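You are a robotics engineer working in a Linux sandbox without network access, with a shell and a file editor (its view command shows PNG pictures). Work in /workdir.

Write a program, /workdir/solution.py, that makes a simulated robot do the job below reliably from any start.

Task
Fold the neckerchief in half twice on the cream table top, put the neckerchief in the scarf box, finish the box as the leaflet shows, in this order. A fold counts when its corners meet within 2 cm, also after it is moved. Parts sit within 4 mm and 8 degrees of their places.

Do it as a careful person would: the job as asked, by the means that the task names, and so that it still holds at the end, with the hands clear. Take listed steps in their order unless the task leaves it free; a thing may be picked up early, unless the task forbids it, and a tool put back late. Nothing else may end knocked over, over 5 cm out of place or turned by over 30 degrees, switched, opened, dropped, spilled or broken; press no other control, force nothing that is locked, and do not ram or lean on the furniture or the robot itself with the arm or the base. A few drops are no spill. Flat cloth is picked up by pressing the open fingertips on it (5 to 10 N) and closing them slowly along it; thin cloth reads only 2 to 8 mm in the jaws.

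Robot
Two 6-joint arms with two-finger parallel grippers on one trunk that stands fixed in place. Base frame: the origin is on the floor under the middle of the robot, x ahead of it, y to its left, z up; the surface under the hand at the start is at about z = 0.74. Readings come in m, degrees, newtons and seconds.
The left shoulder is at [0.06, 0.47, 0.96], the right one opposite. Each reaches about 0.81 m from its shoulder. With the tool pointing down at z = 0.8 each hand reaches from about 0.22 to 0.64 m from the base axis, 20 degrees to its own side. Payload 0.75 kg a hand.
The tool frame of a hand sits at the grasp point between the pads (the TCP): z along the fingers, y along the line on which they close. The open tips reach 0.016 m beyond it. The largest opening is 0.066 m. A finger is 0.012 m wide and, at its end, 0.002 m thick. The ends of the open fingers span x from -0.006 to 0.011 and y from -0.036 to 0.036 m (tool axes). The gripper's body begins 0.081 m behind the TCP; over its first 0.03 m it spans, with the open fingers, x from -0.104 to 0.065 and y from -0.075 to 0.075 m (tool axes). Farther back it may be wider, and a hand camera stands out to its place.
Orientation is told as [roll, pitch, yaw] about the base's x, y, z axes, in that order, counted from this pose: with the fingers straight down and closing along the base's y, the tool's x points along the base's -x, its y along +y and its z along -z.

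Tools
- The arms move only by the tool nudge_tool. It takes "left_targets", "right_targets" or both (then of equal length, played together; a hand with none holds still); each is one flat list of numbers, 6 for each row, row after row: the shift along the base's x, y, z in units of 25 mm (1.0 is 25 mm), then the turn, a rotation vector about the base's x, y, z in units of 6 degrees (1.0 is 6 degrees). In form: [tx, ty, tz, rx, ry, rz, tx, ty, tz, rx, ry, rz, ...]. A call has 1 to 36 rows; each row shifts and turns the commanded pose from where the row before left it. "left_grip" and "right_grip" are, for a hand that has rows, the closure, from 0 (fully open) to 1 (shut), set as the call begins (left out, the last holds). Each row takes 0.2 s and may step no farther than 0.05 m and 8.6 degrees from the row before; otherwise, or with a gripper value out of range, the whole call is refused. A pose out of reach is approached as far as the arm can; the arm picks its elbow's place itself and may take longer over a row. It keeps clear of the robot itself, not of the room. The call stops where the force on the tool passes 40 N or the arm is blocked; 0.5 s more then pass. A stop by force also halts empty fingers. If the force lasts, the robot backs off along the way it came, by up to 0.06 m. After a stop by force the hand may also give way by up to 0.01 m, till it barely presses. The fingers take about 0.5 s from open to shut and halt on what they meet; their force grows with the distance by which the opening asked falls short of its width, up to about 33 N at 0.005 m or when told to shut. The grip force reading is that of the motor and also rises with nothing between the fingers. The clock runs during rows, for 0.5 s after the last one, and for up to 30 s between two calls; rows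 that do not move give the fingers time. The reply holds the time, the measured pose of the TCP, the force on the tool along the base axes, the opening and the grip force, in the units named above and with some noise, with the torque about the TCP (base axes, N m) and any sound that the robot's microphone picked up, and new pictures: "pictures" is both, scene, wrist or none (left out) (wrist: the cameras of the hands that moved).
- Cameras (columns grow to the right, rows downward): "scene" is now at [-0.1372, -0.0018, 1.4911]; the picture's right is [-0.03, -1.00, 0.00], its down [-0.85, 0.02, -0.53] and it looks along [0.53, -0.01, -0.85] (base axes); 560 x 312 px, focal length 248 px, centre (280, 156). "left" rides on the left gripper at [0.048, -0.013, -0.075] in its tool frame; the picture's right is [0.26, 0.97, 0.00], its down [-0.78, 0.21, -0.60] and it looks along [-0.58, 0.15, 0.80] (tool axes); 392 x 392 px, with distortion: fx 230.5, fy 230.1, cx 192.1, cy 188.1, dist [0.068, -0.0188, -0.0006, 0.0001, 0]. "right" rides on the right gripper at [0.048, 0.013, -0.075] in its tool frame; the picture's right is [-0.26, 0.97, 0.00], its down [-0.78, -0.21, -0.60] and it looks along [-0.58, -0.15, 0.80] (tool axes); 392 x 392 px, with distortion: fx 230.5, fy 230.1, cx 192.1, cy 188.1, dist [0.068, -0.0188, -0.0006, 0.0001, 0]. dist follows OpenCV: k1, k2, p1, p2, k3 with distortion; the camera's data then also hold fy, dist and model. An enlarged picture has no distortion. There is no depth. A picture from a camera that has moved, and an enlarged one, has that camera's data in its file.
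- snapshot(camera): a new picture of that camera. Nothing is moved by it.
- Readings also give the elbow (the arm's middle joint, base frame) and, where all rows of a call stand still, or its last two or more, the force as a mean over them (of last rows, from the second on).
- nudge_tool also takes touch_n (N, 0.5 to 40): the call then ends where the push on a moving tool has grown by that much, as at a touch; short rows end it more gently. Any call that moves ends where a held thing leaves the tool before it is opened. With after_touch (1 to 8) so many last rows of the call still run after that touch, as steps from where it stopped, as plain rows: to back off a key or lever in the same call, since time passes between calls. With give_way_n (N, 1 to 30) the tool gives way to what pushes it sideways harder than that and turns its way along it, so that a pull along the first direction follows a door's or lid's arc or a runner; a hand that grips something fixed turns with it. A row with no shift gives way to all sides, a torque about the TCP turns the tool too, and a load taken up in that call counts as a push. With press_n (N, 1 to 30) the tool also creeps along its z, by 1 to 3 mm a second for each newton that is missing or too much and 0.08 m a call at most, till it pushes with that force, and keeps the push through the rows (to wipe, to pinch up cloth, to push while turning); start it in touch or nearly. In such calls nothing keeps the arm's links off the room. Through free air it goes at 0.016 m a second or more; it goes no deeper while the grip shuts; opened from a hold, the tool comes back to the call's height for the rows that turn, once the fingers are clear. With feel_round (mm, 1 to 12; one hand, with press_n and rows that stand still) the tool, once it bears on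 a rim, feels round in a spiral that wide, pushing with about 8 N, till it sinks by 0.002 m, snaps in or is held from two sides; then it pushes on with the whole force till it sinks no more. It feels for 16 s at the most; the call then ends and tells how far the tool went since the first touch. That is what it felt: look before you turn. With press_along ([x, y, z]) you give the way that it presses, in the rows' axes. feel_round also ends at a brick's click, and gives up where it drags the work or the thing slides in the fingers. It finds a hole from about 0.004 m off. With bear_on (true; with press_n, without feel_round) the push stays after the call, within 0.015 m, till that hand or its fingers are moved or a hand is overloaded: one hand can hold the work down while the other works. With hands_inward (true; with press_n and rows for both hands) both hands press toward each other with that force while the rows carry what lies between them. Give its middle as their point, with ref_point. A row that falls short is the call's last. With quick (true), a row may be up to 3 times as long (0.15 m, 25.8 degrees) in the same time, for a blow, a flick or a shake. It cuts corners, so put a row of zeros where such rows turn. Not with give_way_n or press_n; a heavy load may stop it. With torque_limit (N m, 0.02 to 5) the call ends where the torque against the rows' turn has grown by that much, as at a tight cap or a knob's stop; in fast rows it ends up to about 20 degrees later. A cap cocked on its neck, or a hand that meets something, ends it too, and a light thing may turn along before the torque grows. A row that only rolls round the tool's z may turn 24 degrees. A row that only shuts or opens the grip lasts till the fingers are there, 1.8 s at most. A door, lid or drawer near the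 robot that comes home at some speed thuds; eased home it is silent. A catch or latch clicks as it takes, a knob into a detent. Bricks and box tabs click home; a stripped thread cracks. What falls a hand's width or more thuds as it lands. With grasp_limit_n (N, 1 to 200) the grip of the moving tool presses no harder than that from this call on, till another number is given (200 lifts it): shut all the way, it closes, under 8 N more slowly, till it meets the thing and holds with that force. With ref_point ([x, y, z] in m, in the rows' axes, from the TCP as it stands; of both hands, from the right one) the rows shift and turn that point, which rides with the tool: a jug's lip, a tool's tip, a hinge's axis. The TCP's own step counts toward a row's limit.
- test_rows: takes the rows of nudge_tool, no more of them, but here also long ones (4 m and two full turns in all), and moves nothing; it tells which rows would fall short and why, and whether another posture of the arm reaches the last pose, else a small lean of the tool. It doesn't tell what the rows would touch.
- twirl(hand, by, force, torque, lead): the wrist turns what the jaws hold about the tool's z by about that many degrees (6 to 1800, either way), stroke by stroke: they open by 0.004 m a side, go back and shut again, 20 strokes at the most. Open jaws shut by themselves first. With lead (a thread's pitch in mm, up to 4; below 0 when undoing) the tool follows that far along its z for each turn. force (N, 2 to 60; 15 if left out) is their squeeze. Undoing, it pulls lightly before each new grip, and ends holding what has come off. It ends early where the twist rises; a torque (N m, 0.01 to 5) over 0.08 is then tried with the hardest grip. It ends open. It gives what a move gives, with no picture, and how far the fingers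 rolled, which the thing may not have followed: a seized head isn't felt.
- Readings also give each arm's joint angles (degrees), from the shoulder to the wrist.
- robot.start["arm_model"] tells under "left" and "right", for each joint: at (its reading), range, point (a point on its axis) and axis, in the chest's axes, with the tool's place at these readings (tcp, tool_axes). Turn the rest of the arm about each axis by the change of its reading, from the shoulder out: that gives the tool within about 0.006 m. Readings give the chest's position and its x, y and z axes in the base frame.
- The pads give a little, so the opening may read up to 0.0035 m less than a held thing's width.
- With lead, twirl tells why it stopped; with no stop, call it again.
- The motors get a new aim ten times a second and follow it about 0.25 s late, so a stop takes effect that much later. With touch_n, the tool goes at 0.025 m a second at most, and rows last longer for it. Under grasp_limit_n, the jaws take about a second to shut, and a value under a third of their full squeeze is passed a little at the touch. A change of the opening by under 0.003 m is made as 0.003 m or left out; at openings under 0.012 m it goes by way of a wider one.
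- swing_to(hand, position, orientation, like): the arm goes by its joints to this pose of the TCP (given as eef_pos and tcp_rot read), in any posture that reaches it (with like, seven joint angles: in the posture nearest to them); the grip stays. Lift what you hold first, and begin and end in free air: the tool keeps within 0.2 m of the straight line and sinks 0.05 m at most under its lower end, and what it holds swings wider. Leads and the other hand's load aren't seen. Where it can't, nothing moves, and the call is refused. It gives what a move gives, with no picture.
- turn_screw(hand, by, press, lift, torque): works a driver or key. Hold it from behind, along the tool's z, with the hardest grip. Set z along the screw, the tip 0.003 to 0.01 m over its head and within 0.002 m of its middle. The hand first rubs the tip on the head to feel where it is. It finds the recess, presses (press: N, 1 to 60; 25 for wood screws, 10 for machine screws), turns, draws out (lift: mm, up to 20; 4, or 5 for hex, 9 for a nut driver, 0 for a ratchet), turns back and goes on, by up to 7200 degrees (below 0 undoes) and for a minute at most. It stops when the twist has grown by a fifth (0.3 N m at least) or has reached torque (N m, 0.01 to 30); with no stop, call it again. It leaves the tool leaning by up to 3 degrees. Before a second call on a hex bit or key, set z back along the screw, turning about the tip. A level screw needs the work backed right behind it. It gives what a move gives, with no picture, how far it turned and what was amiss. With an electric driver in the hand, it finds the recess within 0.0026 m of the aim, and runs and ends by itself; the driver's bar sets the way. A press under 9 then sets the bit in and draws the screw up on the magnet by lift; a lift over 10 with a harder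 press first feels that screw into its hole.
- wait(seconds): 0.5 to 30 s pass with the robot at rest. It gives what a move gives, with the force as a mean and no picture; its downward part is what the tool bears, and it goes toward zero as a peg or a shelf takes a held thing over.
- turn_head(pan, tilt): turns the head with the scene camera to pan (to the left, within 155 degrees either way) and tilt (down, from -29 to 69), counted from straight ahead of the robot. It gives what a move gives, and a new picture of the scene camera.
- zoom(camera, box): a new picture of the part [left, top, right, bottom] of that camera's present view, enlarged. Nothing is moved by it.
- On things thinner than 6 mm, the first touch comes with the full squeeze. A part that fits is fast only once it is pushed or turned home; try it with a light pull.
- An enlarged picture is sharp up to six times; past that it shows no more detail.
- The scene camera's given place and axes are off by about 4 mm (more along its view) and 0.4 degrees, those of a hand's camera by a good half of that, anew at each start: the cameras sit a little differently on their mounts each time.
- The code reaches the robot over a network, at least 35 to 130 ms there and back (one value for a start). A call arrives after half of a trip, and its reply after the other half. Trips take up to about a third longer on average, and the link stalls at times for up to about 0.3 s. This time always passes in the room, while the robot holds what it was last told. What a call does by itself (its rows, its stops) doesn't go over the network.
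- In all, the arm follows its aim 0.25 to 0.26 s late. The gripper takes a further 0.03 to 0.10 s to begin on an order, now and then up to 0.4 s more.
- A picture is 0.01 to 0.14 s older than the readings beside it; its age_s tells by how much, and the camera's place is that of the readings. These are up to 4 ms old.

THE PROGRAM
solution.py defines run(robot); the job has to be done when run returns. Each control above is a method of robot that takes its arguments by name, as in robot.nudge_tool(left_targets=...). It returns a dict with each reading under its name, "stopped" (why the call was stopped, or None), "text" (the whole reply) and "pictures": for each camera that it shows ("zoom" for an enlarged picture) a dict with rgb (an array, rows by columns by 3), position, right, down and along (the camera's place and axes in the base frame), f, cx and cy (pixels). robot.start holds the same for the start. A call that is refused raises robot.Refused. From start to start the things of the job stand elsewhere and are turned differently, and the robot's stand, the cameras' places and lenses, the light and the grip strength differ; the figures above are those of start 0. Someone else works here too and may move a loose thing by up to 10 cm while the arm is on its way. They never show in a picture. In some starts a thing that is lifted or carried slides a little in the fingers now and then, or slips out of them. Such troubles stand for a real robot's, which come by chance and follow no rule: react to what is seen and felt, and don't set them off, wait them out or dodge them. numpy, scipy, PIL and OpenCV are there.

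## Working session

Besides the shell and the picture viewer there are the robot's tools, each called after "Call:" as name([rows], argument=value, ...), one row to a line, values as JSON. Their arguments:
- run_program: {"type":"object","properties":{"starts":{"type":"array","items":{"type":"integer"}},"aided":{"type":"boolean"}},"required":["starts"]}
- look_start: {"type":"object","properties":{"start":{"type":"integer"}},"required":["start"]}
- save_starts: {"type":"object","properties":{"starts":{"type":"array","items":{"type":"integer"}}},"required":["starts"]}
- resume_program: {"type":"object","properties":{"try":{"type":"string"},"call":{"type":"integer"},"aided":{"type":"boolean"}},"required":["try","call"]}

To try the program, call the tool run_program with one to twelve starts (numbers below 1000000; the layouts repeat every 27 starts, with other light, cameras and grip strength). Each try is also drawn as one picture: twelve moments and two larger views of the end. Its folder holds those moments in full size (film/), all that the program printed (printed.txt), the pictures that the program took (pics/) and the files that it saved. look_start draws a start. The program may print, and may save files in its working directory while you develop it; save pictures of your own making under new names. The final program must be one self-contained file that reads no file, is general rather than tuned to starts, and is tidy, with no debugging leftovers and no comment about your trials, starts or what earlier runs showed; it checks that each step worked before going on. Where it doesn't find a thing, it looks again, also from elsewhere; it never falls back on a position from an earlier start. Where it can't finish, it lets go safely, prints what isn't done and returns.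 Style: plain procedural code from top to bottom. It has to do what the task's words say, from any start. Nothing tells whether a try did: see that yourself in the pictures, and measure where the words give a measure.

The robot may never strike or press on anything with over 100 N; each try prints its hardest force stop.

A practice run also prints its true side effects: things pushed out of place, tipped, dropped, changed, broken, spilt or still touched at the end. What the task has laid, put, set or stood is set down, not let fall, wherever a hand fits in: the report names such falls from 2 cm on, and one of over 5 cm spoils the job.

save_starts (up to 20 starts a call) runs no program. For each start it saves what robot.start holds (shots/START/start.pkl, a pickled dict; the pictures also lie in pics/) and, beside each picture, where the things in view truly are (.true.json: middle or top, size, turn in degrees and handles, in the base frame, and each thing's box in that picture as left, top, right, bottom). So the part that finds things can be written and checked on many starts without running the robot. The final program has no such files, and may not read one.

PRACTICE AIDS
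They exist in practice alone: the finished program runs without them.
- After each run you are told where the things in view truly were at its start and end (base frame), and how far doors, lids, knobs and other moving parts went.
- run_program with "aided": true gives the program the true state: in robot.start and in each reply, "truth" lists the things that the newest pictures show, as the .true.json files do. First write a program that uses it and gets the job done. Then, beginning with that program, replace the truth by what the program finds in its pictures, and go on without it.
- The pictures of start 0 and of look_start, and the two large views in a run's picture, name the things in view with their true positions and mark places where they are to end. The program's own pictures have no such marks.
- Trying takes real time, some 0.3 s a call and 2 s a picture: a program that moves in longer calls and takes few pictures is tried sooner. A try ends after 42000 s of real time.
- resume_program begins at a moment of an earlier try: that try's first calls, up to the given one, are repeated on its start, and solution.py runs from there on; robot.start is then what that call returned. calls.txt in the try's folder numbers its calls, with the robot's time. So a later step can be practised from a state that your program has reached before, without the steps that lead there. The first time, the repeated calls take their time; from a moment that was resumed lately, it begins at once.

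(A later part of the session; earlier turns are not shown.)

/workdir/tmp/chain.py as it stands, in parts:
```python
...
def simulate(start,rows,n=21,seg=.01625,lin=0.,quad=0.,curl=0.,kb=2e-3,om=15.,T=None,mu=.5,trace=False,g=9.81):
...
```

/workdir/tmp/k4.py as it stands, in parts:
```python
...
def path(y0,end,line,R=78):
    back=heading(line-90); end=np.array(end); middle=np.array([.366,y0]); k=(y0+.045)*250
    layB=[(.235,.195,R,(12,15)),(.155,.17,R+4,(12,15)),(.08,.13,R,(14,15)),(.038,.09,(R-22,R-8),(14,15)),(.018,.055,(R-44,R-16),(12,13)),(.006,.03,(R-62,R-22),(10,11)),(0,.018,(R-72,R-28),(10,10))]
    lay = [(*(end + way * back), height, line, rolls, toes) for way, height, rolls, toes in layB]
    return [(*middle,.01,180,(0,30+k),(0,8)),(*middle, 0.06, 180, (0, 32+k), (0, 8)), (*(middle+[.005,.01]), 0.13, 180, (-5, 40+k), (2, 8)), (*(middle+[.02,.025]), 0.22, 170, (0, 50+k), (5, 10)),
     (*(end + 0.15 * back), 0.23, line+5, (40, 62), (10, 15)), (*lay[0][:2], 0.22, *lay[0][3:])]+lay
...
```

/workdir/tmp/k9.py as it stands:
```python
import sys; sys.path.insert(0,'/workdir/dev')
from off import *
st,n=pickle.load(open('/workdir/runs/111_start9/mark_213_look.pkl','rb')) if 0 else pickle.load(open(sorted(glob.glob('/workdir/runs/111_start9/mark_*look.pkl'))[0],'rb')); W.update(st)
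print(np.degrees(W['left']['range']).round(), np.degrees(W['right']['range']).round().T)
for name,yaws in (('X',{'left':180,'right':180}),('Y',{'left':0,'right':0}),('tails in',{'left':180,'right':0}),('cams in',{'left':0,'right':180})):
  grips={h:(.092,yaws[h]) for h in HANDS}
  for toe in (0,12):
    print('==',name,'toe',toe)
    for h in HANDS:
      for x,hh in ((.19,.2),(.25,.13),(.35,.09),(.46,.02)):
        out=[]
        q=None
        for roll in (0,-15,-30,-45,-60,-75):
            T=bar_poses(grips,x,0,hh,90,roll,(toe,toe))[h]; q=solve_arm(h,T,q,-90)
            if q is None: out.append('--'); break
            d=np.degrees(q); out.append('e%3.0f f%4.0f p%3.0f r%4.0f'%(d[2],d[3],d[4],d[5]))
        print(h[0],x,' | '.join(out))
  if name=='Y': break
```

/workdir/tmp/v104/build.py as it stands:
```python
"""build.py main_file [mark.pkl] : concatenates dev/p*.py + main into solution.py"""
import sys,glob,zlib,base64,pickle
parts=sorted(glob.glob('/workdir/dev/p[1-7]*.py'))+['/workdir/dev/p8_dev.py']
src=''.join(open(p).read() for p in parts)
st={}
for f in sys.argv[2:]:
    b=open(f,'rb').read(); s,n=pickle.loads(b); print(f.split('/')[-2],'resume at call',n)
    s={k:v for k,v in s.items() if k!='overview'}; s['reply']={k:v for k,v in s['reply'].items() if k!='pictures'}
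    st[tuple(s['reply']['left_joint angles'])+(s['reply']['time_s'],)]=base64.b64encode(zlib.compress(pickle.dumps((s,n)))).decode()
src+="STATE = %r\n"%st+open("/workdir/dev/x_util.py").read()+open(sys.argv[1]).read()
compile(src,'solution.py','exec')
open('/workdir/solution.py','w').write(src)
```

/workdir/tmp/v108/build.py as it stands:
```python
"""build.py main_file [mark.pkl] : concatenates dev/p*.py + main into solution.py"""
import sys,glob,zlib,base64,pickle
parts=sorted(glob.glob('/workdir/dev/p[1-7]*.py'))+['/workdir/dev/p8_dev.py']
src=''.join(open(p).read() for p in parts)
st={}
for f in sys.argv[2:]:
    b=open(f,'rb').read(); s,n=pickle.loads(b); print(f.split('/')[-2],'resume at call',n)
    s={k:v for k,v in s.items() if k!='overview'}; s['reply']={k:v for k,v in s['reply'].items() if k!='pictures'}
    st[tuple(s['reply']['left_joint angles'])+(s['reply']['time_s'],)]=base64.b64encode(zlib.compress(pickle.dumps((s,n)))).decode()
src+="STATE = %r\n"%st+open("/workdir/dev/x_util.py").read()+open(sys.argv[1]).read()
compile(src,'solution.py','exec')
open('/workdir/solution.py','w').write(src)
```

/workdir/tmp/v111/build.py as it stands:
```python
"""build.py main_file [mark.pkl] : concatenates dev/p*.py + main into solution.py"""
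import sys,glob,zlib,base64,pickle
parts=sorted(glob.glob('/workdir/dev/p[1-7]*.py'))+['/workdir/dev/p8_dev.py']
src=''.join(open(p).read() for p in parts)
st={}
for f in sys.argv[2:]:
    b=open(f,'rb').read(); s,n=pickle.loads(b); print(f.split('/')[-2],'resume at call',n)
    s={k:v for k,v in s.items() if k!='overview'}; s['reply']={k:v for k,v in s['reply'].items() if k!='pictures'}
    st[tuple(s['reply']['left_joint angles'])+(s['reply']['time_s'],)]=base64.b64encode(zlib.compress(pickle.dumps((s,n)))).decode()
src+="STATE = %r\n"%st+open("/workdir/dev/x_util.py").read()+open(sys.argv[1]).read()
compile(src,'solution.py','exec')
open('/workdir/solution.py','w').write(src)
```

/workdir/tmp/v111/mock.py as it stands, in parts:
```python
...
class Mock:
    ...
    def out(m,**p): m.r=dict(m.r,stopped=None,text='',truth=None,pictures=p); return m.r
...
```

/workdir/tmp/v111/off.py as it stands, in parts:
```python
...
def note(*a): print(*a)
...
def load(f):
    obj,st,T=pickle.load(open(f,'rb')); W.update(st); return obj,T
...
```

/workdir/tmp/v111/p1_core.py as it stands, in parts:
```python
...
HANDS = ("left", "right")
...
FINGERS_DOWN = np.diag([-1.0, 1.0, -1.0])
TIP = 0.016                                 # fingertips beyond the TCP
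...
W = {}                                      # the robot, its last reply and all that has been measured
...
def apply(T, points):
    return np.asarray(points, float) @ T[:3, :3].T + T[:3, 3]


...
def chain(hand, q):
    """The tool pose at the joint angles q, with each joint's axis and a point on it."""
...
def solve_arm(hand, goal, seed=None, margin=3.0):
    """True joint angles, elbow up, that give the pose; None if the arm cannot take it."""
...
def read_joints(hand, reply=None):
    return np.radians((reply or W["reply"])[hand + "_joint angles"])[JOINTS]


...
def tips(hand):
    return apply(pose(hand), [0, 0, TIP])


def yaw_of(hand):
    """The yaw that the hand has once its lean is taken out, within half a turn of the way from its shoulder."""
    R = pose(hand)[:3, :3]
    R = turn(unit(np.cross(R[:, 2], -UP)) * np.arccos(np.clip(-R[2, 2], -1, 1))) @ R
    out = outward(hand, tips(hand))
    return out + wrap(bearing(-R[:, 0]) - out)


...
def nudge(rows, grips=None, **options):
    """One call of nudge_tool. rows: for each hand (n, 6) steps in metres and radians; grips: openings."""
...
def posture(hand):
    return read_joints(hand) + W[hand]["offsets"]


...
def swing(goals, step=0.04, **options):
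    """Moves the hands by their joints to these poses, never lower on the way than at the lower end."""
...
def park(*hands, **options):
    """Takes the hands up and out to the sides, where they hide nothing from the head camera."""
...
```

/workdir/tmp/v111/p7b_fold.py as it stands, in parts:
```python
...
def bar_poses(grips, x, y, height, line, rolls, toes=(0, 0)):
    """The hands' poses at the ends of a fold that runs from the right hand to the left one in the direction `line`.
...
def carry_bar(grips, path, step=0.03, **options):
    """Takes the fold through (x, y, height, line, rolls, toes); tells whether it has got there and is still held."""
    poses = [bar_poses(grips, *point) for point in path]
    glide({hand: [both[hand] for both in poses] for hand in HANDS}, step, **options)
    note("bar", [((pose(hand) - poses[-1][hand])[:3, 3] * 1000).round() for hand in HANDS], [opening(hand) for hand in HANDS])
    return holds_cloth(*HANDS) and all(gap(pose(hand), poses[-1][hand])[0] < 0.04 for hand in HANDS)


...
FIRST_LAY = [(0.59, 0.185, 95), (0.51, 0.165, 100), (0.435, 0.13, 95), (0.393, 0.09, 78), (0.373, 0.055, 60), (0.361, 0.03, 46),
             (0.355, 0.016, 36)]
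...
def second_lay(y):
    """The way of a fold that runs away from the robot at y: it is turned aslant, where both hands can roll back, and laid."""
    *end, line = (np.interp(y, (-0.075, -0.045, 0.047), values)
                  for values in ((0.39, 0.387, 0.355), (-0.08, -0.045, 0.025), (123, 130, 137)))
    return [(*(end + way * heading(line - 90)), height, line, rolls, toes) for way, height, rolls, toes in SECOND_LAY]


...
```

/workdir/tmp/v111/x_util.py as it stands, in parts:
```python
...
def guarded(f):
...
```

```bash
cd /workdir; cat tmp/hist.py; for s in 0 2 8 20; do echo == $s; python3 tmp/hist.py 111_$s | cut -c1-150 | head -24; done
```

```text
import sys,re,numpy as np
for a in sys.argv[1:]:
    r,s=a.split('_'); print('==',a); 
    for l in open('/workdir/runs/%s_start%s/log.txt'%(r,s)):
        p=l.split()
        if len(p)<4: continue
        if p[2] in('STATE','TRAILED','LAID','hang0','hang1') and p[3]!='MEET':
            c=np.array([float(x) for x in l.split('[')[1].split(']')[0].split()]).reshape(4,3)
            print(p[1],p[2][:5],' '.join('%3.0f,%3.0f,%3.0f|'%(x*100,y*100,(z-.741)*1000) for x,y,z in c))
        elif p[2]=='HOLD': print('    ',' '.join(p[3:]))
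        elif p[2]=='STEP' and p[3]=='first_fold': break
== 0
== 111_0
#141 STATE  48,  8,  0|  40, -1,  0|  45,-14,  0|  56, -0,  0|
     right [ 0.475 -0.125] 99 0 cost 3.3 twist 2
#163 STATE  48,  8,  0|  40, -0,  0|  46,-14,  0|  57, -2,  0|
     right [ 0.516 -0.104] 95 0 cost 5.9 twist -44
#179 TRAIL  43, -4,  0|  37, -4,  4|  66,-24, 68|  61,-15,151|
     left corner [ 0.392 -0.033] -62 6 cost 1.6 twist -45
#193 hang0  20,  6,133|  19, 18,446|  19,-12,235|  22,-17,322|
#196 TRAIL  31,  4,  0|  59, 20, 51|  41,-12,  0|  51,-17,  0|
     right corner [0.344 0.048] -62 0 cost 0.2 twist -45
#221 hang1  66,-14,383|  66, 14,384|  68,  1, 85|  69,-17, 62|
#224 LAID  25,-15, 11|  26, 15, 17|  61,  3,  2|  63,-17,  8|
#226 hang1  66,-14,375|  66, 14,380|  68,  2, 75|  69,-17, 55|
#229 LAID  26,-15, 16|  26, 15, 20|  61,  3,  2|  63,-17,  7|
#231 hang1  66,-14,371|  66, 14,374|  68,  3, 57|  68,-18, 50|
#234 LAID  25,-16, 16|  26, 15, 15|  60,  4,  2|  61,-17,  7|
#243 STATE  24,-17,  0|  22, 12,  0|  60,  4,  2|  61,-17,  7|
#265 STATE  24,-18,  2|  22, 13,  1|  60,  4,  2|  61,-17,  7|
#273 STATE  24,-18,  2|  22, 13,  1|  60,  4,  2|  61,-17,  7|
#281 STATE  24,-18,  2|  22, 13,  1|  60,  4,  2|  61,-17,  7|
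     right corner [ 0.254 -0.147] 8 0 cost 0.8 twist -38
#304 STATE  24,-18,  5|  22, 12,  0|  60,  4,  2|  61,-17,  7|
#312 STATE  24,-18,  5|  22, 12,  0|  60,  4,  2|  61,-17,  7|
#320 STATE  24,-18,  5|  22, 12,  0|  60,  4,  2|  61,-17,  7|
== 2
== 111_2
#130 STATE  42, 14,  0|  34,  5,  0|  33, -7,  0|  51, 11,  1|
     right corner [ 0.351 -0.054] -20 0 cost 0.9 twist -52
#147 TRAIL  24, -6,  9|  45,-10,  0|  60,-20,252|  50,-13,  0|
     left [ 0.323 -0.057] -72 0 cost 2.6 twist -1
#161 hang0  18, 28,403|  12,  7,164|  17,-14,422|  18, 13,212|
#164 TRAIL  57, 30,  7|  32,  4,  3|  58,-15, 43|  38, 11,  0|
     left corner [0.346 0.03 ] 49 0 cost 0.2 twist 44
#196 hang1  64, 26, 50|  64, 23,389|  65, -6,384|  63,-12, 65|
#199 LAID  63, 26,  0|  25, 22, 14|  24, -9, 11|  62,-12,  9|
#208 STATE  63, 26,  0|  25, 26,  0|  24, -9,  0|  62,-12,  9|
== 8
== 111_8
#131 STATE  45,  4,  0|  35,  0,  0|  31, -2,  0|  42, -8,  0|
     right [ 0.35 -0.104] 18 0 cost 4.8 twist -17
#155 TRAIL  50, -3,  0|  37, -9,  2|  61,-17, 54|  60,-18,126|
     left corner [ 0.397 -0.083] -58 18 cost 2.3 twist -46
#169 hang0  22,  5,139|  18, 18,450|  17,-12,236|  19,-15,303|
#172 TRAIL  31,  4,  0|  59, 19, 55|  39,-13,  0|  53,-11,  7|
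     right corner [0.343 0.047] -63 0 cost 0.2 twist -46
#197 hang1  66,-13,391|  66, 14,390|  66, 15, 76|  66,-18, 61|
#200 LAID  24,-14, 16|  25, 15, 26|  58, 22,  3|  62,-17,  0|
#209 STATE  24,-16,  0|  25, 12,  3|  58, 22,  3|  62,-17,  0|
#239 STATE  26,-21,  0|  25, 19,  0|  64, 19,  0|  64,-19,  0|
#267 STATE  26,-22,  0|  24, 16,  0|  63, 19,  1|  64,-20,  0|
#289 STATE  26,-24,  0|  23, 13,  0|  62, 18,  1|  64,-20,  0|
     right corner [ 0.268 -0.203] 7 0 cost 0.5 twist -42
#306 TRAIL  61,-20,258|  51,-13,  0|  26,  1,  1|  53,-10,  2|
     left corner [ 0.28 -0.009] 19 0 cost 0.6 twist 52
#327 hang0  18,-23,433|  14,  0,190|  17, 21,441|  19,  0,168|
#330 TRAIL  59,-24, 44|  35, -0, 11|  58, 23, 51|  36, -0,  0|
     left corner [ 0.377 -0.012] 44 0 cost 0.5 twist 43
#353 TRAIL  59,-22,253|  45,-12, 16|  46, -8,  0|  46,-10,  4|
     left [ 0.427 -0.066] -59 18 cost 5.7 twist -0
#367 hang0  18,-18,429|  15, 10,460|  23, 20,350|  18, 11,453|
#370 TRAIL  58,-19, 51|  53, 12, 62|  56, 26,  0|  56, 13, 59|
== 20
== 111_20
#164 STATE  42, 12,  2|  37,  1,  0|  39,-13,  0|  50,  6,  0|
     right corner [ 0.419 -0.106] 9 0 cost 2.4 twist -48
#180 TRAIL  28,-14, 18|  50,-16,  0|  58,-22,268|  48, -3,  1|
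     left [ 0.33 -0.083] -23 12 cost 5.9 twist 12
#202 TRAIL  30,  4,  0|  46,-16,  0|  56,-21,267|  48, -8, -1|
     left corner [0.322 0.008] 14 0 cost 0.6 twist 46
#216 hang0  17, 28,440|  16,  8,211|  16,-16,448|  15,  9,166|
#219 TRAIL  58, 30, 47|  39,  7,  2|  56,-17, 68|  41,  7, 15|
     left corner [0.42 0.052] 40 0 cost 2.6 twist 41
#245 hang1  68, 22, 44|  62, -8,130|  63, -9,391|  64, 24,425|
#248 LAID  65, 20,  0|  51, -6,  0|  23,-10, 39|  27, 24, 39|
#250 hang1  70, 23, 35|  62,-10,116|  62, -9,379|  65, 24,419|
#253 LAID  65, 21,  0|  52,-13,  0|  24,-10, 39|  27, 24, 44|
#255 hang1  70, 22, 27|  61,-11,121|  62, -9,380|  65, 24,409|
#258 LAID  65, 21,  0|  49,-10,  0|  24,-10, 38|  27, 24, 36|
#267 STATE  65, 21,  0|  49,-10,  0|  24,-12, 11|  25, 26,  0|
#286 hang1  62, 20, 55|  61, -1, 61|  55, -3,322|  60, 16,385|
#289 LAID  62, 22,  0|  60, -1,  0|  32, -8,  0|  24, 18, 14|
#291 hang1  64, 19, 47|  61, -4, 51|  57, -0,299|  61, 17,375|
#294 LAID  63, 21,  0|  59, -3,  0|  32, -7,  0|  25, 18, 12|
#296 hang1  65, 20, 54|  61, -5, 62|  57,  0,304|  60, 17,380|
#299 LAID  63, 21,  0|  59, -3,  0|  32, -6,  0|  25, 19, 18|
#308 STATE  63, 21,  0|  59, -3,  0|  32, -6,  0|  25, 22,  0|
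```

```bash
cd /workdir; cat > tmp/aw.py <<'E'
import glob,re,numpy as np
def C(l): return np.array([float(x) for x in l.split('[')[1].split(']')[0].split()]).reshape(4,3)
def S(c): return ' '.join('%3.0f,%3.0f,%3.0f|'%(x*100,y*100,(z-.741)*1000) for x,y,z in c)
for f in sorted(glob.glob('/workdir/runs/1[01][1459]_start*/log.txt')+glob.glob('/workdir/runs/095_start*/log.txt')):
    last=None; step=None; hang=False; taut=False
    for l in open(f):
        p=l.split()
        if len(p)<4: continue
        if p[2] in('STATE','TRAILED','LAID','hang0','hang1') and p[3]!='MEET':
            try: c=C(l)
            except: continue
            if ((c[:,0]<.19)&(c[:,2]<.86)).any(): print('LOW',f[14:-8],p[1],p[2],S(c))
            if p[2]=='hang1': hang=True
            if p[2]=='STATE':
                if step=='spread_by_edge' and taut and not hang: print('AWAY',f[14:-8],p[1],S(last),'->',S(c))
                last=c; hang=taut=False
        if p[2]=='taut': taut=True
        if p[2]=='STEP': step=p[3]
E
python3 tmp/aw.py | cut -c1-170
```

```text
LOW 104_start7 #482 STATE  47, -5,  9|  25, -4, 12|  18, 11,-66|  32, 13,  0|
LOW 104_start7 #504 STATE  47, -5,  9|  25, -4, 12|  18, 11,-67|  33, 14,  0|
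LOW 105_start16 #236 hang1  19,-20,467|  15, 11,500|  16, 12,113|  17,-25,134|
AWAY 111_start1 #215  46, 14,  2|  44,-25,  0|  43,-24,  1|  41, 15,  1| ->  68, 14, 11|  41, -9,  0|  63,-19,  0|  64, 18,  0|
LOW 111_start1 #295 hang0  18, 18,437|  18,-13,321|  10,-22,235|  18, 10,109|
AWAY 111_start1 #419  22, 18,  0|  57, 20,  0|  64,-18,  3|  26,-20,  0| ->  25, 20,  0|  63, 20,  0|  65,-18,  3|  27,-13,  2|
AWAY 111_start1 #452  25, 20,  0|  63, 20,  0|  65,-18,  3|  27,-13,  2| ->  25, 20,  0|  63, 16,  0|  65,-18,  8|  26,-19,  0|
AWAY 111_start22 #287  62, 13,  0|  25, 13,  0|  22,-20,  0|  57,-25,  9| ->  64, 13,  5|  25, 16,  0|  24,-23,  2|  63,-24,  8|
AWAY 111_start22 #410  63, 14,  5|  25, 11,  0|  24,-23,  0|  63,-22,  9| ->  64, 14,  8|  25, 15,  0|  24,-24,  0|  63,-24,  8|
AWAY 111_start22 #513  60, 15,  4|  25,  9,  0|  24,-23,  0|  61,-23, 11| ->  64, 14,  7|  27,  9,  0|  24,-24,  0|  63,-23,  8|
AWAY 111_start6 #501  64,-22,  0|  55, 15,  0|  23, 12,  3|  26,-24,  0| ->  64,-26,  0|  64, 13,  0|  25, 14,  3|  25,-25,  4|
AWAY 111_start6 #571  61,-26,  0|  62, 13,  0|  23, 13,  3|  26,-23,  0| ->  64,-25,  0|  63, 13,  1|  26, 15,  2|  25,-24,  6|
AWAY 111_start8 #239  24,-16,  0|  25, 12,  3|  58, 22,  3|  62,-17,  0| ->  26,-21,  0|  25, 19,  0|  64, 19,  0|  64,-19,  0|
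```

```bash
cd /workdir; grep -h "quick rows" runs/111_start2/log.txt runs/111_start23/log.txt | cut -c1-60 | head -12; cat > tmp/k10.py <<'E'
import sys; sys.path.insert(0,'/workdir/dev')
from off import *
st,n=pickle.load(open('/workdir/runs/111_start2/mark_273_hangB.pkl','rb')); W.update(st)
def rows(grips,path):
    for h in HANDS:
        q=posture(h); print(h)
        for p in path:
            q2=solve_arm(h,bar_poses(grips,*p)[h],q,-60); print('  ',np.degrees(q2).round(),np.degrees(q2-q).round()); q=q2
rows(dict.fromkeys(HANDS,(.094,180)),second_lay(W['fold line']))
st,n=pickle.load(open('/workdir/runs/111_start2/mark_230_hangA.pkl','rb')); W.update(st)
print([yaw_of(h) for h in HANDS])
rows({'left':(.182,-180),'right':(.182,0)},[(x,W['fold line'],h,90,r,(-5,-5)) for x,h,r in FIRST_LAY])
E
python3 tmp/k10.py
```

```text
346 #197 quick rows 7 took 2.30 cpu 0.34
398 #231 quick rows 8 took 2.20 cpu 0.03
468 #274 quick rows 10 took 3.50 cpu 0.03
481 #280 quick rows 10 took 3.40 cpu 0.02
494 #286 quick rows 10 took 3.40 cpu 0.02
506 #292 quick rows 10 took 3.40 cpu 0.02
658 #374 quick rows 7 took 2.30 cpu 0.29
703 #401 quick rows 8 took 2.30 cpu 0.02
784 #455 quick rows 10 took 3.50 cpu 0.02
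796 #461 quick rows 10 took 3.50 cpu 0.04
809 #467 quick rows 10 took 3.40 cpu 0.02
821 #473 quick rows 10 took 3.40 cpu 0.03
left
   [ 57.  26. 109. -81.  83.  47.] [ 0. -0.  0.  1. -0.  0.]
   [ 69.  36. 101. -76.  94.  50.] [11. 10. -7.  5. 10.  3.]
   [ 77.  44.  93. -69.  94.  53.] [ 8.  9. -8.  7.  1.  3.]
   [ 78.  40.  92. -55.  80.  54.] [  1.  -4.  -1.  13. -14.   1.]
   [ 74.  36.  96. -42.  62.  51.] [ -4.  -5.   4.  14. -18.  -3.]
   [ 68.  33. 100. -27.  47.  41.] [ -6.  -3.   4.  15. -15. -10.]
   [ 64.  32. 103. -16.  38.  31.] [-4. -1.  3. 11. -9. -9.]
right
   [44. 64. 35. 81. 18.  9.] [-0. -0.  0. -1.  0.  0.]
   [ 44.  47.  78. 145.  32. -60.] [ -0. -17.  43.  64.  15. -69.]
   [ 43.  42.  99. 152.  42. -69.] [ -0.  -5.  20.   7.  10. -10.]
   [ 43.  40. 107. 151.  40. -68.] [-0. -2.  8. -1. -2.  1.]
   [ 44.  40. 109. 152.  34. -67.] [ 1.  0.  2.  1. -6.  1.]
   [ 45.  41. 109. 154.  29. -67.] [ 1.  1.  0.  2. -6.  0.]
   [ 46.  40. 108. 149.  21. -61.] [ 1. -0. -1. -5. -7.  6.]
[-84.24718838796554, 84.72570008818445]
left
   [  40.   40.  104. -131.   71.   64.] [ 0. -0.  0.  0. -1.  0.]
   [  48.   41.  116. -128.   87.   72.] [ 8.  1. 12.  4. 16.  9.]
   [  59.   42.  125. -116.   90.   78.] [11.  0.  9. 11.  3.  6.]
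   [  66.   36.  130. -106.   75.   75.] [  6.  -6.   5.  10. -15.  -3.]
   [ 65.  30. 131. -98.  56.  66.] [ -1.  -6.   1.   8. -18.  -9.]
   [ 62.  28. 130. -89.  43.  54.] [ -3.  -3.  -1.  10. -14. -13.]
   [ 58.  26. 128. -77.  35.  39.] [ -4.  -1.  -2.  12.  -8. -15.]
right
   [  48.   47.   89. -121.   69.   54.] [ 0. -0.  0.  1. -0.  0.]
   [  56.   47.  100. -120.   84.   63.] [ 8.  0. 12.  2. 14.  9.]
   [  66.   46.  109. -110.   87.   67.] [10. -1.  9. 10.  3.  5.]
   [ 71.  41. 114. -97.  73.  64.] [  5.  -5.   5.  12. -13.  -4.]
   [ 70.  37. 115. -86.  57.  54.] [ -1.  -5.   1.  11. -16. -10.]
   [ 68.  34. 114. -74.  46.  41.] [ -3.  -2.  -1.  12. -11. -13.]
   [ 65.  34. 112. -61.  40.  26.] [ -3.  -1.  -2.  13.  -6. -14.]
```

```bash
cd /workdir; cat tmp/chain.py; ls tmp/*.py | tr '\n' ' '; python3 tmp/k9.py | head -5; sed -n '/#269/,/#296/p' runs/111_start2/log.txt | cut -c1-150 | head -40
```

```text
import numpy as np
# 2D cloth strip hanging from a hand; vectorised over candidates. rows: (B,R,2) positions after each 0.2 s row
def simulate(start,rows,n=21,seg=.01625,lin=0.,quad=0.,curl=0.,kb=2e-3,om=15.,T=None,mu=.5,trace=False,g=9.81):
    B=len(rows); dt=.004; way=np.concatenate([start[:,None],rows],1); R=rows.shape[1]; T=T or R*.2+.8
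    x=start[:,None]+np.stack([np.zeros(n+1),-seg*np.arange(n+1)],1)[None]; v=np.zeros_like(x)
    x[:,-1]=x[:,-2]+seg*np.array([-np.sin(curl),-np.cos(curl)])
    hand=start.copy(); hv=np.zeros_like(hand); rest=np.zeros(n-1); rest[-1]=-curl
    slope=np.full(B,np.nan); tt=np.full(B,np.nan); far=x[:,:,0].max(1); tr=[]
    for k in range(int(T/dt)):
        t=k*dt; s=min((np.floor(t/.1)+1)*.1/.2,R); i=min(int(s),R-1); aim=way[:,i]+(s-i)*(way[:,i+1]-way[:,i])
        hv+=dt*(om*om*(aim-hand)-2*om*hv); hand+=dt*hv
        e=np.diff(x,axis=1); a=np.arctan2(e[...,1],e[...,0]); th=(np.diff(a,axis=1)-rest+np.pi)%(2*np.pi)-np.pi
        nrm=np.stack([-e[...,1],e[...,0]],-1)/seg; F=np.zeros_like(x); m=(kb*th/seg**2/seg)[...,None]*seg
        F[:,2:]-=m*nrm[:,1:]; F[:,1:-1]+=m*(nrm[:,1:]+nrm[:,:-1]); F[:,:-2]-=m*nrm[:,:-1]
        nn=np.concatenate([nrm[:,:1],nrm],1); vn=(v*nn).sum(-1,keepdims=True)
        v+=dt*(F+[0,-g]-lin*v-quad*abs(vn)*vn*nn); p=x+dt*v
        for it in range(30):
            p[:,0]=hand
            for o in(0,1):
                d=p[:,o+1::2][:,:(n+1-o)//2]-p[:,o::2][:,:(n+1-o)//2]; L=np.linalg.norm(d,axis=-1,keepdims=True); c=.5*(1-seg/L)*d
                p[:,o::2][:,:c.shape[1]]+=c; p[:,o+1::2][:,:c.shape[1]]-=c
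        pen=np.maximum(-p[...,1],0); p[...,1]+=pen; dx=p[...,0]-x[...,0]; p[...,0]-=np.clip(dx,-mu*pen,mu*pen); p[:,0]=hand
        hit=np.isnan(slope)&(pen.max(1)>0); j=pen.argmax(1); e=p[:,-2]-p[:,-3]
        slope[hit]=np.degrees(np.arctan2(e[:,0],-e[:,1]))[hit]; tt[hit]=t
        v=(p-x)/dt; x=p; far=np.maximum(far,x[:,:,0].max(1))
        if trace and k%12==0: tr.append(x.copy())
    return dict(slope=slope,t=tt,far=far,len=x[:,-1,0]-x[:,0,0],x=x,tr=np.array(tr))
if __name__=='__main__':
    np.set_printoptions(precision=2,suppress=True,linewidth=200)
    C={'old':((.655,.365),[(.58,.318),(.5,.262),(.42,.2),(.345,.14),(.29,.075),(.262,.018)]),
       'f2':((.27,.375),[(.41,.375),(.55,.375),(.44,.28),(.35,.17),(.28,.06),(.262,.018)]),
       'f2h':((.27,.375),[(.41,.375),(.55,.375),(.55,.34),(.45,.24),(.36,.13),(.28,.04),(.262,.018)]),
       'f2b':((.27,.375),[(.41,.38),(.55,.39),(.42,.32),(.35,.19),(.29,.06),(.262,.018)]),
       'f2c':((.33,.375),[(.47,.375),(.61,.375),(.5,.28),(.4,.18),(.31,.07),(.262,.018)]),
       'f3':((.22,.375),[(.34,.375),(.48,.375),(.62,.375),(.51,.28),(.41,.18),(.31,.07),(.262,.018)]),
       'f2d':((.33,.375),[(.47,.375),(.61,.375),(.55,.25),(.43,.17),(.31,.08),(.262,.018)]),
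       }
    R=max(len(r) for _,r in C.values()); st=np.array([s for s,_ in C.values()]); rows=np.array([r+r[-1:]*(R-len(r)) for _,r in C.values()])
    print(list(C))
    for lin,quad in((0.3,0),(2,0),(.3,6),(5,0)):
        for curl in (0,1.):
            o=simulate(st,rows,lin=lin,quad=quad,curl=curl); print(lin,quad,curl,'slope',o['slope'].round(),'t',o['t'],'len',o['len'],'far',o['far'])
tmp/aw.py tmp/bord.py tmp/c1.py tmp/c2.py tmp/c3.py tmp/chain.py tmp/chain2.py tmp/chain3.py tmp/chain4.py tmp/chain5.py tmp/chain6.py tmp/chain7.py tmp/chain8.py tmp/chk.py tmp/corn.py tmp/cz.py tmp/cz2.py tmp/dr.py tmp/e.py tmp/e1.py tmp/e2.py tmp/e3.py tmp/fc.py tmp/fc1.py tmp/fl.py tmp/gifts.py tmp/gl.py tmp/gp.py tmp/gp2.py tmp/gp3.py tmp/gv.py tmp/hist.py tmp/hv.py tmp/inbox.py tmp/k1.py tmp/k10.py tmp/k2.py tmp/k3.py tmp/k4.py tmp/k5.py tmp/k6.py tmp/k9.py tmp/l1.py tmp/l2.py tmp/l3.py tmp/lay.py tmp/m_arch.py tmp/m_carry.py tmp/m_takes.py tmp/m_x103.py tmp/many.py tmp/mg.py tmp/mont.py tmp/multi.py tmp/p3_v101.py tmp/p4_v101.py tmp/p7_094.py tmp/p7b_094.py tmp/p7b_old.py tmp/p7b_scoop.py tmp/p7b_v099.py tmp/p7c_v099.py tmp/pairs.py tmp/pk.py tmp/pk2.py tmp/r1.py tmp/rt.py tmp/seat.py tmp/show.py tmp/states.py tmp/stp.py tmp/stp2.py tmp/sum.py tmp/t1.py tmp/t2.py tmp/t3.py tmp/t4.py tmp/t5.py tmp/t6.py tmp/t7.py tmp/t8.py tmp/t9.py tmp/tips.py tmp/tr.py tmp/us.py tmp/v.py tmp/v2.py tmp/x_util_old.py tmp/xv.py [[-175.  175.]
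 [-104.   70.]
 [   2.  178.]
 [-175.  175.]
 [-105.  126.]
460 #269 pinched [('left', 0.0038)]
460 #269 length 0.18319356014603846
460 #269 MARK heldB 269
464 #270 bar [array([ -3.,  -3., -13.]), array([ -1.,  -2., -12.])] [0.0036, 0.0022]
466 #271 bar [array([1., 1., 8.]), array([ 3.,  0., -4.])] [0.0036, 0.0021]
468 #272 bar [array([ 1.,  2., -1.]), array([ 1., -0.,  0.])] [0.0036, 0.0021]
468 #273 hangB [0.594 0.146 0.78  0.592 0.146 0.779 0.566 0.126 0.766 0.546 0.138 0.757] 0.07
468 #273 MARK hangB 273
468 #274 quick rows 10 took 3.50 cpu 0.03
472 #274 bar [array([-2.,  3., -5.]), array([-8., -7., -1.])] [0.0036, 0.0021]
472 #275 laidB [0.531 0.068 0.743 0.529 0.068 0.741 0.535 0.078 0.741 0.5   0.096 0.74 ] 0.24
472 #275 laidB MEET [(3, 1, 0), (11, 2, 0)] max 42
472 #275 MARK laidB 275
472 #276 HEMS none
478 #277 bar [array([ 2., -5., -3.]), array([10.,  5.,  9.])] [0.0035, 0.0021]
481 #278 bar [array([ 0., -1.,  9.]), array([ -1.,   1., -28.])] [0.0035, 0.0021]
481 #279 hangB [0.571 0.18  0.746 0.567 0.18  0.745 0.544 0.156 0.741 0.515 0.174 0.741] 0.08
481 #279 MARK hangB 279
481 #280 quick rows 10 took 3.40 cpu 0.02
484 #280 bar [array([-2.,  4., -5.]), array([-8., -6., 16.])] [0.0035, 0.0021]
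484 #281 laidB [0.53  0.045 0.743 0.527 0.046 0.741 0.535 0.055 0.741 0.502 0.076 0.74 ] 0.23
484 #281 laidB MEET [(4, 1, 0), (11, 2, 0)] max 42
484 #281 MARK laidB 281
484 #282 HEMS none
491 #283 bar [array([ 1., -4., -3.]), array([ 8.,  5., -1.])] [0.0035, 0.0021]
494 #284 bar [array([ 0., -0.,  8.]), array([ -0.,   1., -17.])] [0.0035, 0.0021]
494 #285 hangB [0.58  0.169 0.77  0.574 0.171 0.769 0.555 0.153 0.756 0.521 0.165 0.759] 0.08
494 #285 MARK hangB 285
494 #286 quick rows 10 took 3.40 cpu 0.02
497 #286 bar [array([-1.,  7., -7.]), array([-8., -7., 17.])] [0.0034, 0.0021]
497 #287 laidB [0.541 0.062 0.742 0.537 0.063 0.741 0.534 0.056 0.741 0.489 0.073 0.74 ] 0.24
497 #287 laidB MEET [(4, 1, 0), (8, 2, 1)] max 53
497 #287 MARK laidB 287
497 #288 HEMS none
504 #289 bar [array([ 2., -6., -1.]), array([10.,  5., 17.])] [0.0034, 0.0021]
506 #290 bar [array([ 0., -1.,  8.]), array([ -2.,   0., -34.])] [0.0034, 0.0021]
506 #291 hangB [0.571 0.19  0.749 0.562 0.184 0.747 0.541 0.164 0.741 0.51  0.186 0.742] 0.08
506 #291 MARK hangB 291
506 #292 quick rows 10 took 3.40 cpu 0.02
510 #292 bar [array([-2.,  6., -7.]), array([-6., -6., 15.])] [0.0035, 0.0021]
```

```bash
cd /workdir; cat > tmp/chain9.py <<'E'
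import sys; sys.path.insert(0,'/workdir/tmp')
from chain import *
np.set_printoptions(precision=2,suppress=True,linewidth=200)
L=11*.01625
C={'F1':((.59,.006),[(.51,-.014),(.435,-.049),(.393,-.089),(.373,-.124),(.361,-.149),(.355,-.163)]),
 'a':((.59,.015),[(.47,-.03),(.40,-.09),(.37,-.135),(.355,-.163)]),
 'b':((.59,.015),[(.47,-.06),(.39,-.12),(.355,-.163)]),
 'c':((.59,.015),[(.49,-.05),(.40,-.12),(.355,-.163)]),
 'd':((.59,.015),[(.46,-.02),(.39,-.11),(.355,-.163)]),
 'e':((.59,.03),[(.47,-.01),(.40,-.12),(.355,-.163)]),
 'f':((.59,.015),[(.50,-.085),(.40,-.14),(.355,-.163)]),
 'g':((.59,.015),[(.53,.015),(.41,-.06),(.37,-.14),(.355,-.163)]),
 'slow':((.59,.015),[(.57,.008),(.55,0),(.53,-.008),(.51,-.016),(.49,-.024),(.47,-.032)]),
}
R=max(len(r) for _,r in C.values()); st=np.array([s for s,_ in C.values()])+[0,L]; rows=np.array([r+r[-1:]*(R-len(r)) for _,r in C.values()])+[0,L]
print(list(C))
for g,lin in((5.5,2),(9.81,2)):
  for dh in (-.004,0,.015):
    o=simulate(st+[0,dh+.0],rows+[0,1]*np.maximum(dh*(rows[...,1:]>.05),0),n=11,lin=lin,g=g,curl=.8,T=1.6); print(g,dh,'slope',-o['slope'].round(),'t',o['t'],'len',o['len'])
E
python3 tmp/chain9.py
```

```text
['F1', 'a', 'b', 'c', 'd', 'e', 'f', 'g', 'slow']
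5.5 -0.004 slope [-52. -82.  -4.  -6. -89. -86.   3. -45. -12.] t [0.32 0.34 0.1  0.11 0.36 0.36 0.08 0.41 0.52] len [0.14 0.15 0.17 0.18 0.16 0.17 0.18 0.15 0.06]
5.5 0 slope [-54. -83.  -9. -10. -90. -86.   3. -45. -12.] t [0.32 0.34 0.12 0.12 0.36 0.36 0.08 0.41 0.52] len [0.14 0.15 0.17 0.18 0.16 0.17 0.18 0.15 0.06]
5.5 0.015 slope [-46. -76. -44. -34. -84. -82. -11. -51.  -4.] t [0.4  0.38 0.24 0.23 0.4  0.39 0.14 0.46 0.89] len [0.12 0.14 0.15 0.17 0.15 0.16 0.18 0.15 0.03]
9.81 -0.004 slope [-12. -48.  -6.  -8. -56. -53.   2. -23. -10.] t [0.1  0.23 0.08 0.09 0.27 0.28 0.06 0.33 0.49] len [0.15 0.15 0.18 0.18 0.15 0.17 0.14 0.14 0.05]
9.81 0 slope [-31. -49. -10. -12. -56. -53.  -0. -22. -10.] t [0.22 0.24 0.1  0.11 0.27 0.28 0.08 0.34 0.49] len [0.15 0.15 0.18 0.18 0.15 0.17 0.14 0.14 0.05]
9.81 0.015 slope [-27. -53. -38. -34. -55. -53. -16. -31.  -9.] t [0.32 0.29 0.2  0.2  0.31 0.32 0.13 0.39 0.87] len [0.13 0.13 0.16 0.17 0.14 0.15 0.14 0.13 0.03]
```

```bash
cd /workdir
cat > dev/m_t.py <<'E'
def flip(hand, pitch):
    """the posture with this wrist pitch that keeps the fingertips where they are"""
    q=posture(hand); tip=apply(chain(hand,q)[0],[0,0,TIP]); q[4]=np.radians(pitch)
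    for _ in range(10):
        T,axes,points=chain(hand,q); p=apply(T,[0,0,TIP])
        q[:3]+=np.linalg.solve(np.cross(axes[:3],p-points[:3]).T,tip-p)
    return q
def go(hand,q):
    q=q-W[hand]['offsets']; T=chain(hand,q)[0]
    W['reply']=W['robot'].swing_to(hand=hand,position=T[:3,3].tolist(),orientation=Rotation.from_matrix(T[:3,:3]@FINGERS_DOWN).as_euler('xyz',degrees=True).tolist(),like=np.insert(np.degrees(q),2,0).tolist())
def J(h): return np.degrees(read_joints(h)).round()
def main(V):
    def timed(tag,rows,**k):
        t=W['reply']['time_s']; a={h:J(h) for h in rows}; nudge({h:[r,np.zeros(6)] for h,r in rows.items()},**k)
        note(tag,'%.2f'%(W['reply']['time_s']-t),[J(h)-a[h] for h in rows])
    g={'left':(.182,-180),'right':(.182,0)}
    swing(bar_poses(g,.59,0,.25,90,30)); carry_bar(g,[(.59,0,.25,90,85)])
    timed('zero',{h:np.zeros(6) for h in HANDS},quick=True)
    for d in (.08,.11,.13,.148):
        timed(d,{h:[-d,0,-.02*(d<.14),0,0,0] for h in HANDS},quick=True); carry_bar(g,[(.59,0,.25,90,85)])
    carry_bar(g,[(.5,0,.25,90,10)]); park(*HANDS)
    g=dict.fromkeys(HANDS,(.094,180))
    swing(bar_poses(g,.39,0,.22,170,(0,60),(5,10)))
    note(J('left'),J('right'))
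    carry_bar(g,[(.42,0,.24,140,(40,60),(14,10))]); note(J('left'),J('right'),tips('right'))
    t=W['reply']['time_s']; q=flip('right',-16); note(np.degrees(q).round()); go('right',q); note('%.2f'%(W['reply']['time_s']-t),J('right'),tips('right'),W['reply']['text'][:200])
    carry_bar(g,[(.5,0,.24,110,60,(12,12)),(.59,0,.24,90,80,(12,12))]); note(J('left'),J('right'))
    for d in (.11,.13):
        timed(d,{h:[-d,0,-.02,0,0,0] for h in HANDS},quick=True); carry_bar(g,[(.59,0,.24,90,80,(12,12))])
    carry_bar(g,[(.45,0,.2,90,80,(12,12)),(.36,0,.15,90,40,(12,12))]); note(J('left'),J('right'))
    W['robot'].turn_head(pan=0,tilt=-25)
run=guarded(main)
E
cat > tmp/k11.py <<'E'
import sys; sys.path.insert(0,'/workdir/dev')
from off import *
st,n=pickle.load(open('/workdir/runs/111_start2/mark_269_heldB.pkl','rb')); W.update(st)
g=dict.fromkeys(HANDS,(.094,180)); q={h:posture(h) for h in HANDS}; print({h:np.degrees(q[h]).round() for h in HANDS})
for p in [(.37,.04,.13,180,(-5,60),(4,8)),(.39,0,.22,170,(0,60),(5,10)),(.42,0,.24,150,(30,60),(14,10)),(.42,0,.24,140,(40,60),(14,10)),(.42,0,.24,140,(40,70),(14,10)),(.42,0,.24,140,(40,50),(14,10)),(.42,0,.24,140,(40,40),(14,10))]:
    for h in HANDS: q[h]=solve_arm(h,bar_poses(g,*p)[h],q[h],-60)
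    print(p,[np.degrees(q[h]).round() for h in HANDS])
E
python3 tmp/k11.py; cat dev/mock.py | head -60
```

```text
{'left': array([65., 42., 85., -1., 52., 66.]), 'right': array([40., 63., 60., 64., 49., -5.])}
(0.37, 0.04, 0.13, 180, (-5, 60), (4, 8)) [array([64., 25., 88., -3., 60., 66.]), array([37., 51., 64., 70., 55., -7.])]
(0.39, 0, 0.22, 170, (0, 60), (5, 10)) [array([65., 30., 63., -5., 84., 55.]), array([32., 35., 75., 68., 54.,  1.])]
(0.42, 0, 0.24, 150, (30, 60), (14, 10)) [array([ 70.,  35.,  57., -33.,  96.,  35.]), array([33., 25., 89., 73., 35.,  5.])]
(0.42, 0, 0.24, 140, (40, 60), (14, 10)) [array([ 72.,  32.,  66., -42.,  91.,  29.]), array([36., 19., 98., 79., 23.,  4.])]
(0.42, 0, 0.24, 140, (40, 70), (14, 10)) [array([ 72.,  32.,  66., -42.,  91.,  29.]), array([ 36.,  20., 105., 117.,  27., -35.])]
(0.42, 0, 0.24, 140, (40, 50), (14, 10)) [array([ 72.,  32.,  66., -42.,  91.,  29.]), array([37., 20., 90., 45., 29., 40.])]
(0.42, 0, 0.24, 140, (40, 40), (14, 10)) [array([ 72.,  32.,  66., -42.,  91.,  29.]), array([37., 24., 80., 27., 42., 59.])]
"""dry run: python3 dev/mock.py mark.pkl  (runs solution.py on an ideal kinematic robot; pictures are stale)"""
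import sys,os,pickle,glob; import numpy as np
os.makedirs('/workdir/tmp/mock',exist_ok=True); f=os.path.abspath(sys.argv[1]); os.chdir('/workdir/tmp/mock')
G={}; exec(compile(open('/workdir/solution.py').read(),'solution.py','exec'),G); W=G['W']
s,n=pickle.load(open(f,'rb')); R=G['Rotation']
def pic(v):
    T=v['given']; return dict(rgb=v['rgb'],position=T[:3,3],right=T[:3,0],down=T[:3,1],along=T[:3,2],f=v['f'][0],cx=v['centre'][0],cy=v['centre'][1])
P=pic(s['overview'])
class Mock:
    class Refused(Exception): pass
    def __init__(m): m.start=dict(s['reply'],pictures={}); m.r=m.start
    def out(m,**p): m.r=dict(m.r,stopped=None,text='',truth=None,pictures=p); return m.r
    def snapshot(m,camera): return m.out(**{camera:P})
    def zoom(m,camera,box): return m.out(zoom=P)
    def wait(m,seconds): return m.out()
    def nudge_tool(m,**k):
        r=m.r=dict(m.r)
        for h in G['HANDS']:
            if h+'_targets' not in k: continue
            rows=np.reshape(k[h+'_targets'],(-1,6)); lim=3 if k.get('quick') else 1
            assert len(rows)<=36 and np.linalg.norm(rows[:,:3],axis=1).max()<=2*lim and np.linalg.norm(rows[:,3:],axis=1).max()<=1.433*lim,('refused',np.abs(rows).max(0))
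            q=G['read_joints'](h,r); T=G['chain'](h,q)[0]; T[:3,3]=T[:3,3]; d=np.array(r[h+'_eef_pos'])-T[:3,3]; qs=[q]
            for row in rows:
                T=G['frame'](T[:3,3]+row[:3]*.025,G['turn'](np.radians(6*row[3:]))@T[:3,:3])
                for j in (0,):
                    q2=G['solve_arm'](h,W[h]['base']@T,q,-5)
                if q2 is None: print('MOCK short row',h,T[:3,3]); break
                q=q2; qs.append(q)
            jump=np.degrees(np.abs(np.diff(qs,axis=0))).max(0) if len(qs)>1 else 0
            if np.max(jump)>25 or len(sys.argv)>2 and np.max(jump)>1: print('MOCK',G['CALLS'][0],h,'rows',len(rows),'q',np.degrees(q).round(),'step',np.round(jump))
            T=G['chain'](h,q)[0]; a=list(r[h+'_joint angles'])
            for i,j in enumerate(G['JOINTS']): a[j]=float(np.degrees(q[i]))
            r[h+'_joint angles']=a; r[h+'_eef_pos']=T[:3,3]+d*0; r[h+'_tcp_rot']=R.from_matrix(T[:3,:3]@G['FINGERS_DOWN']).as_euler('xyz',degrees=True)
            if h+'_grip' in k: r[h+'_grip_width']=max(.066*(1-k[h+'_grip']),.0032)
        return m.out(**({'left':P,'right':P} if k.get('pictures') else {}))
G['MOCK']=True; G['OPT']['steps']=1; G['run'](Mock()); L=open('log.txt').read()
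print(L[L.index('EXC'):][-600:] if 'EXC' in L else 'ok')
```

```bash
cd /workdir; python3 - <<'E'
s=open('dev/mock.py').read()
s=s.replace("    def nudge_tool(m,**k):","""    def turn_head(m,**k): return m.out(scene=P)
    def swing_to(m,hand,position,orientation,like):
        r=m.r=dict(m.r); r[hand+'_joint angles']=list(like); r[hand+'_eef_pos']=np.array(position); r[hand+'_tcp_rot']=np.array(orientation); return m.out()
    def nudge_tool(m,**k):""")
open('dev/mock.py','w').write(s)
E
python3 dev/build.py dev/m_t.py runs/111_start2/mark_206_look.pkl; python3 dev/mock.py runs/111_start2/mark_206_look.pkl | tail; cut -c1-170 tmp/mock/log.txt | grep -v bar; python3 dev/build.py dev/m_t.py
```

```text
111_start2 resume at call 206
MOCK 223 right rows 10 q [ 47.  33.  91.  61. -41.  43.] step [ 2.  3.  3. 29.  7. 30.]
ok
359 #206 resumed 206 ['stopped', 'text', 'time_s', 'left_eef_pos', 'left_tcp_rot', 'left_ft_force']
359 #210 quick rows 2 took 0.00 cpu 0.00
359 #210 zero 0.00 [array([0., 0., 0., 0., 0., 0.]), array([0., 0., 0., 0., 0., 0.])]
359 #211 quick rows 2 took 0.00 cpu 0.00
359 #211 0.08 0.00 [array([ 9., -5., 15.,  3., 10.,  5.]), array([ 9., -5., 14.,  2., 10.,  6.])]
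359 #213 quick rows 2 took 0.00 cpu 0.00
359 #213 0.11 0.00 [array([13., -7., 19.,  6., 13.,  6.]), array([13., -7., 18.,  4., 13.,  7.])]
359 #215 quick rows 2 took 0.00 cpu 0.00
359 #215 0.13 0.00 [array([15., -8., 21.,  8., 15.,  6.]), array([15., -8., 21.,  6., 15.,  8.])]
359 #217 quick rows 2 took 0.00 cpu 0.00
359 #217 0.148 0.00 [array([ 18., -13.,  23.,  11.,  15.,   3.]), array([ 18., -13.,  22.,  10.,  15.,   4.])]
359 #221 [65. 30. 63. -8. 84. 54.] [33. 35. 75. 68. 52. -1.]
359 #222 [ 72.  32.  67. -45.  91.  28.] [36. 19. 98. 79. 21.  3.] [ 0.492 -0.06   0.98 ]
359 #222 [ 50.  18. 102.  79. -16.   4.]
359 #223 0.00 [ 50.  18. 102.  79. -18.   3.] [ 0.492 -0.06   0.98 ] 
359 #224 [  47.   32.   91. -123.   39.   43.] [ 47.  33.  91.  61. -41.  43.]
359 #225 quick rows 2 took 0.00 cpu 0.00
359 #225 0.11 0.00 [array([11., -7., 19.,  3., 14.,  6.]), array([ 11.,  -8.,  18.,   2., -13.,   8.])]
359 #227 quick rows 2 took 0.00 cpu 0.00
359 #227 0.13 0.00 [array([14., -8., 22.,  5., 16.,  6.]), array([ 14.,  -9.,  21.,   4., -15.,   8.])]
359 #229 [ 65.  15. 114. -61.  35.  12.] [ 64.  15. 113. 124. -36.  12.]
```

Call:
run_program(starts=[2], aided=true)

```text
start 2: the program ran to its end; ended at 45 s after 23 calls; force stops 0; side effects: none; picture: runs/112_start2/film.png
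truly, at the start (base frame, m): neckerchief middle [0.406, 0.063, 0.76], its own corners [[0.422, 0.143, 0.741], [0.341, 0.051, 0.741], [0.328, -0.071, 0.741], [0.514, 0.111, 0.742]], 23% lying open; cream table top top [0.56, 0.1, 0.74], turned -90.0 degrees; scarf box top [0.36, -0.285, 0.744], turned -90.0 degrees; scarf box lid middle [0.41, 0.489, 0.766], turned -90.0 degrees; scent bottle middle [0.627, 0.624, 0.756], turned 124.0 degrees; cedar block middle [0.454, 0.237, 0.755], turned 76.0 degrees; ring case middle [0.271, 0.223, 0.755], turned 82.0 degrees; guest soap middle [0.608, -0.227, 0.754], turned -61.0 degrees; lip balm middle [0.628, 0.02, 0.754], turned 34.0 degrees; scarf box middle [0.39, -0.285, 0.76], turned -90.0 degrees
truly, at the end (base frame, m): neckerchief middle [0.406, 0.063, 0.76], its own corners [[0.422, 0.143, 0.741], [0.341, 0.051, 0.741], [0.328, -0.071, 0.741], [0.514, 0.111, 0.742]], 23% lying open; scarf box top [0.36, -0.285, 0.744], turned -90.0 degrees; scarf box lid middle [0.41, 0.489, 0.766], turned -90.0 degrees; cedar block middle [0.454, 0.237, 0.755], turned 76.0 degrees; guest soap middle [0.608, -0.227, 0.754], turned -61.0 degrees; lip balm middle [0.628, 0.02, 0.754], turned 34.0 degrees; scarf box middle [0.39, -0.285, 0.76], turned -90.0 degrees
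```

```bash
cd /workdir; cut -c1-190 runs/112_start2/log.txt | grep -v "quick rows"
```

```text
6 #2 bar [array([6., 4., 6.]), array([ 6., -3.,  6.])] [0.066, 0.066]
7 #3 zero 0.90 [array([0., 0., 0., 0., 0., 0.]), array([0., 0., 1., 0., 0., 0.])]
8 #4 0.08 1.00 [array([ 9., -5., 14.,  2., 10.,  6.]), array([ 9., -4., 14.,  1., 11.,  6.])]
9 #5 bar [array([-3.,  4.,  4.]), array([-4., -3.,  5.])] [0.066, 0.066]
10 #6 0.11 1.00 [array([12., -6., 18.,  4., 12.,  7.]), array([13., -7., 18.,  5., 13.,  6.])]
11 #7 bar [array([-3.,  5.,  2.]), array([-2., -2.,  2.])] [0.066, 0.066]
12 #8 0.13 1.00 [array([15., -8., 20.,  7., 14.,  6.]), array([14., -8., 20.,  6., 14.,  7.])]
14 #9 bar [array([-3.,  3.,  0.]), array([-3., -5.,  2.])] [0.066, 0.066]
15 #10 0.148 0.90 [array([ 17., -12.,  21.,  10.,  15.,   3.]), array([ 18., -12.,  22.,  10.,  15.,   3.])]
16 #11 bar [array([-2.,  6., -2.]), array([-4., -6., -2.])] [0.066, 0.066]
19 #12 bar [array([ 1., -3.,  2.]), array([0., 2., 2.])] [0.066, 0.066]
28 #14 [65. 30. 64. -5. 85. 55.] [32. 34. 77. 66. 53.  2.]
31 #15 bar [array([ 5., -3., -6.]), array([ 6.,  2., -7.])] [0.066, 0.066]
31 #15 [ 71.  33.  65. -40.  90.  28.] [35. 21. 97. 77. 23.  6.] [ 0.498 -0.058  0.973]
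31 #15 [ 49.  19. 101.  77. -16.   6.]
32 #16 1.50 [ 48.  21. 102.  77. -15.   6.] [ 0.499 -0.06   0.96 ] time_s: 32.2
left_eef_pos: [0.3435, 0.0523, 0.9854]
left_tcp_rot: [40.0, -9.8, -49.1]
left_ft_force: [5.0, -12.8, -0.2]
left_ft_torque: [0.02, 0.1, 0.13]
left_grip_width: 0.066
left_gripper_force: 0.0
35 #17 bar [array([-3.,  3.,  4.]), array([-3., -4., -2.])] [0.066, 0.066]
35 #17 [  45.   30.   92. -118.   36.   43.] [ 46.  32.  92.  61. -39.  43.]
36 #18 0.11 1.00 [array([12., -7., 19.,  0., 13.,  8.]), array([ 12.,  -7.,  18.,   2., -14.,   7.])]
37 #19 bar [array([-1.,  5.,  3.]), array([-1., -4.,  4.])] [0.066, 0.066]
38 #20 0.13 1.00 [array([14., -8., 20.,  4., 15.,  7.]), array([ 14.,  -9.,  21.,   2., -15.,   8.])]
40 #21 bar [array([-2.,  5.,  3.]), array([-0., -4.,  4.])] [0.066, 0.066]
43 #22 bar [array([ 1.,  5., -3.]), array([ 2., -5., -5.])] [0.066, 0.066]
43 #22 [ 64.  15. 114. -57.  35.  13.] [ 64.  15. 113. 122. -36.  14.]
```

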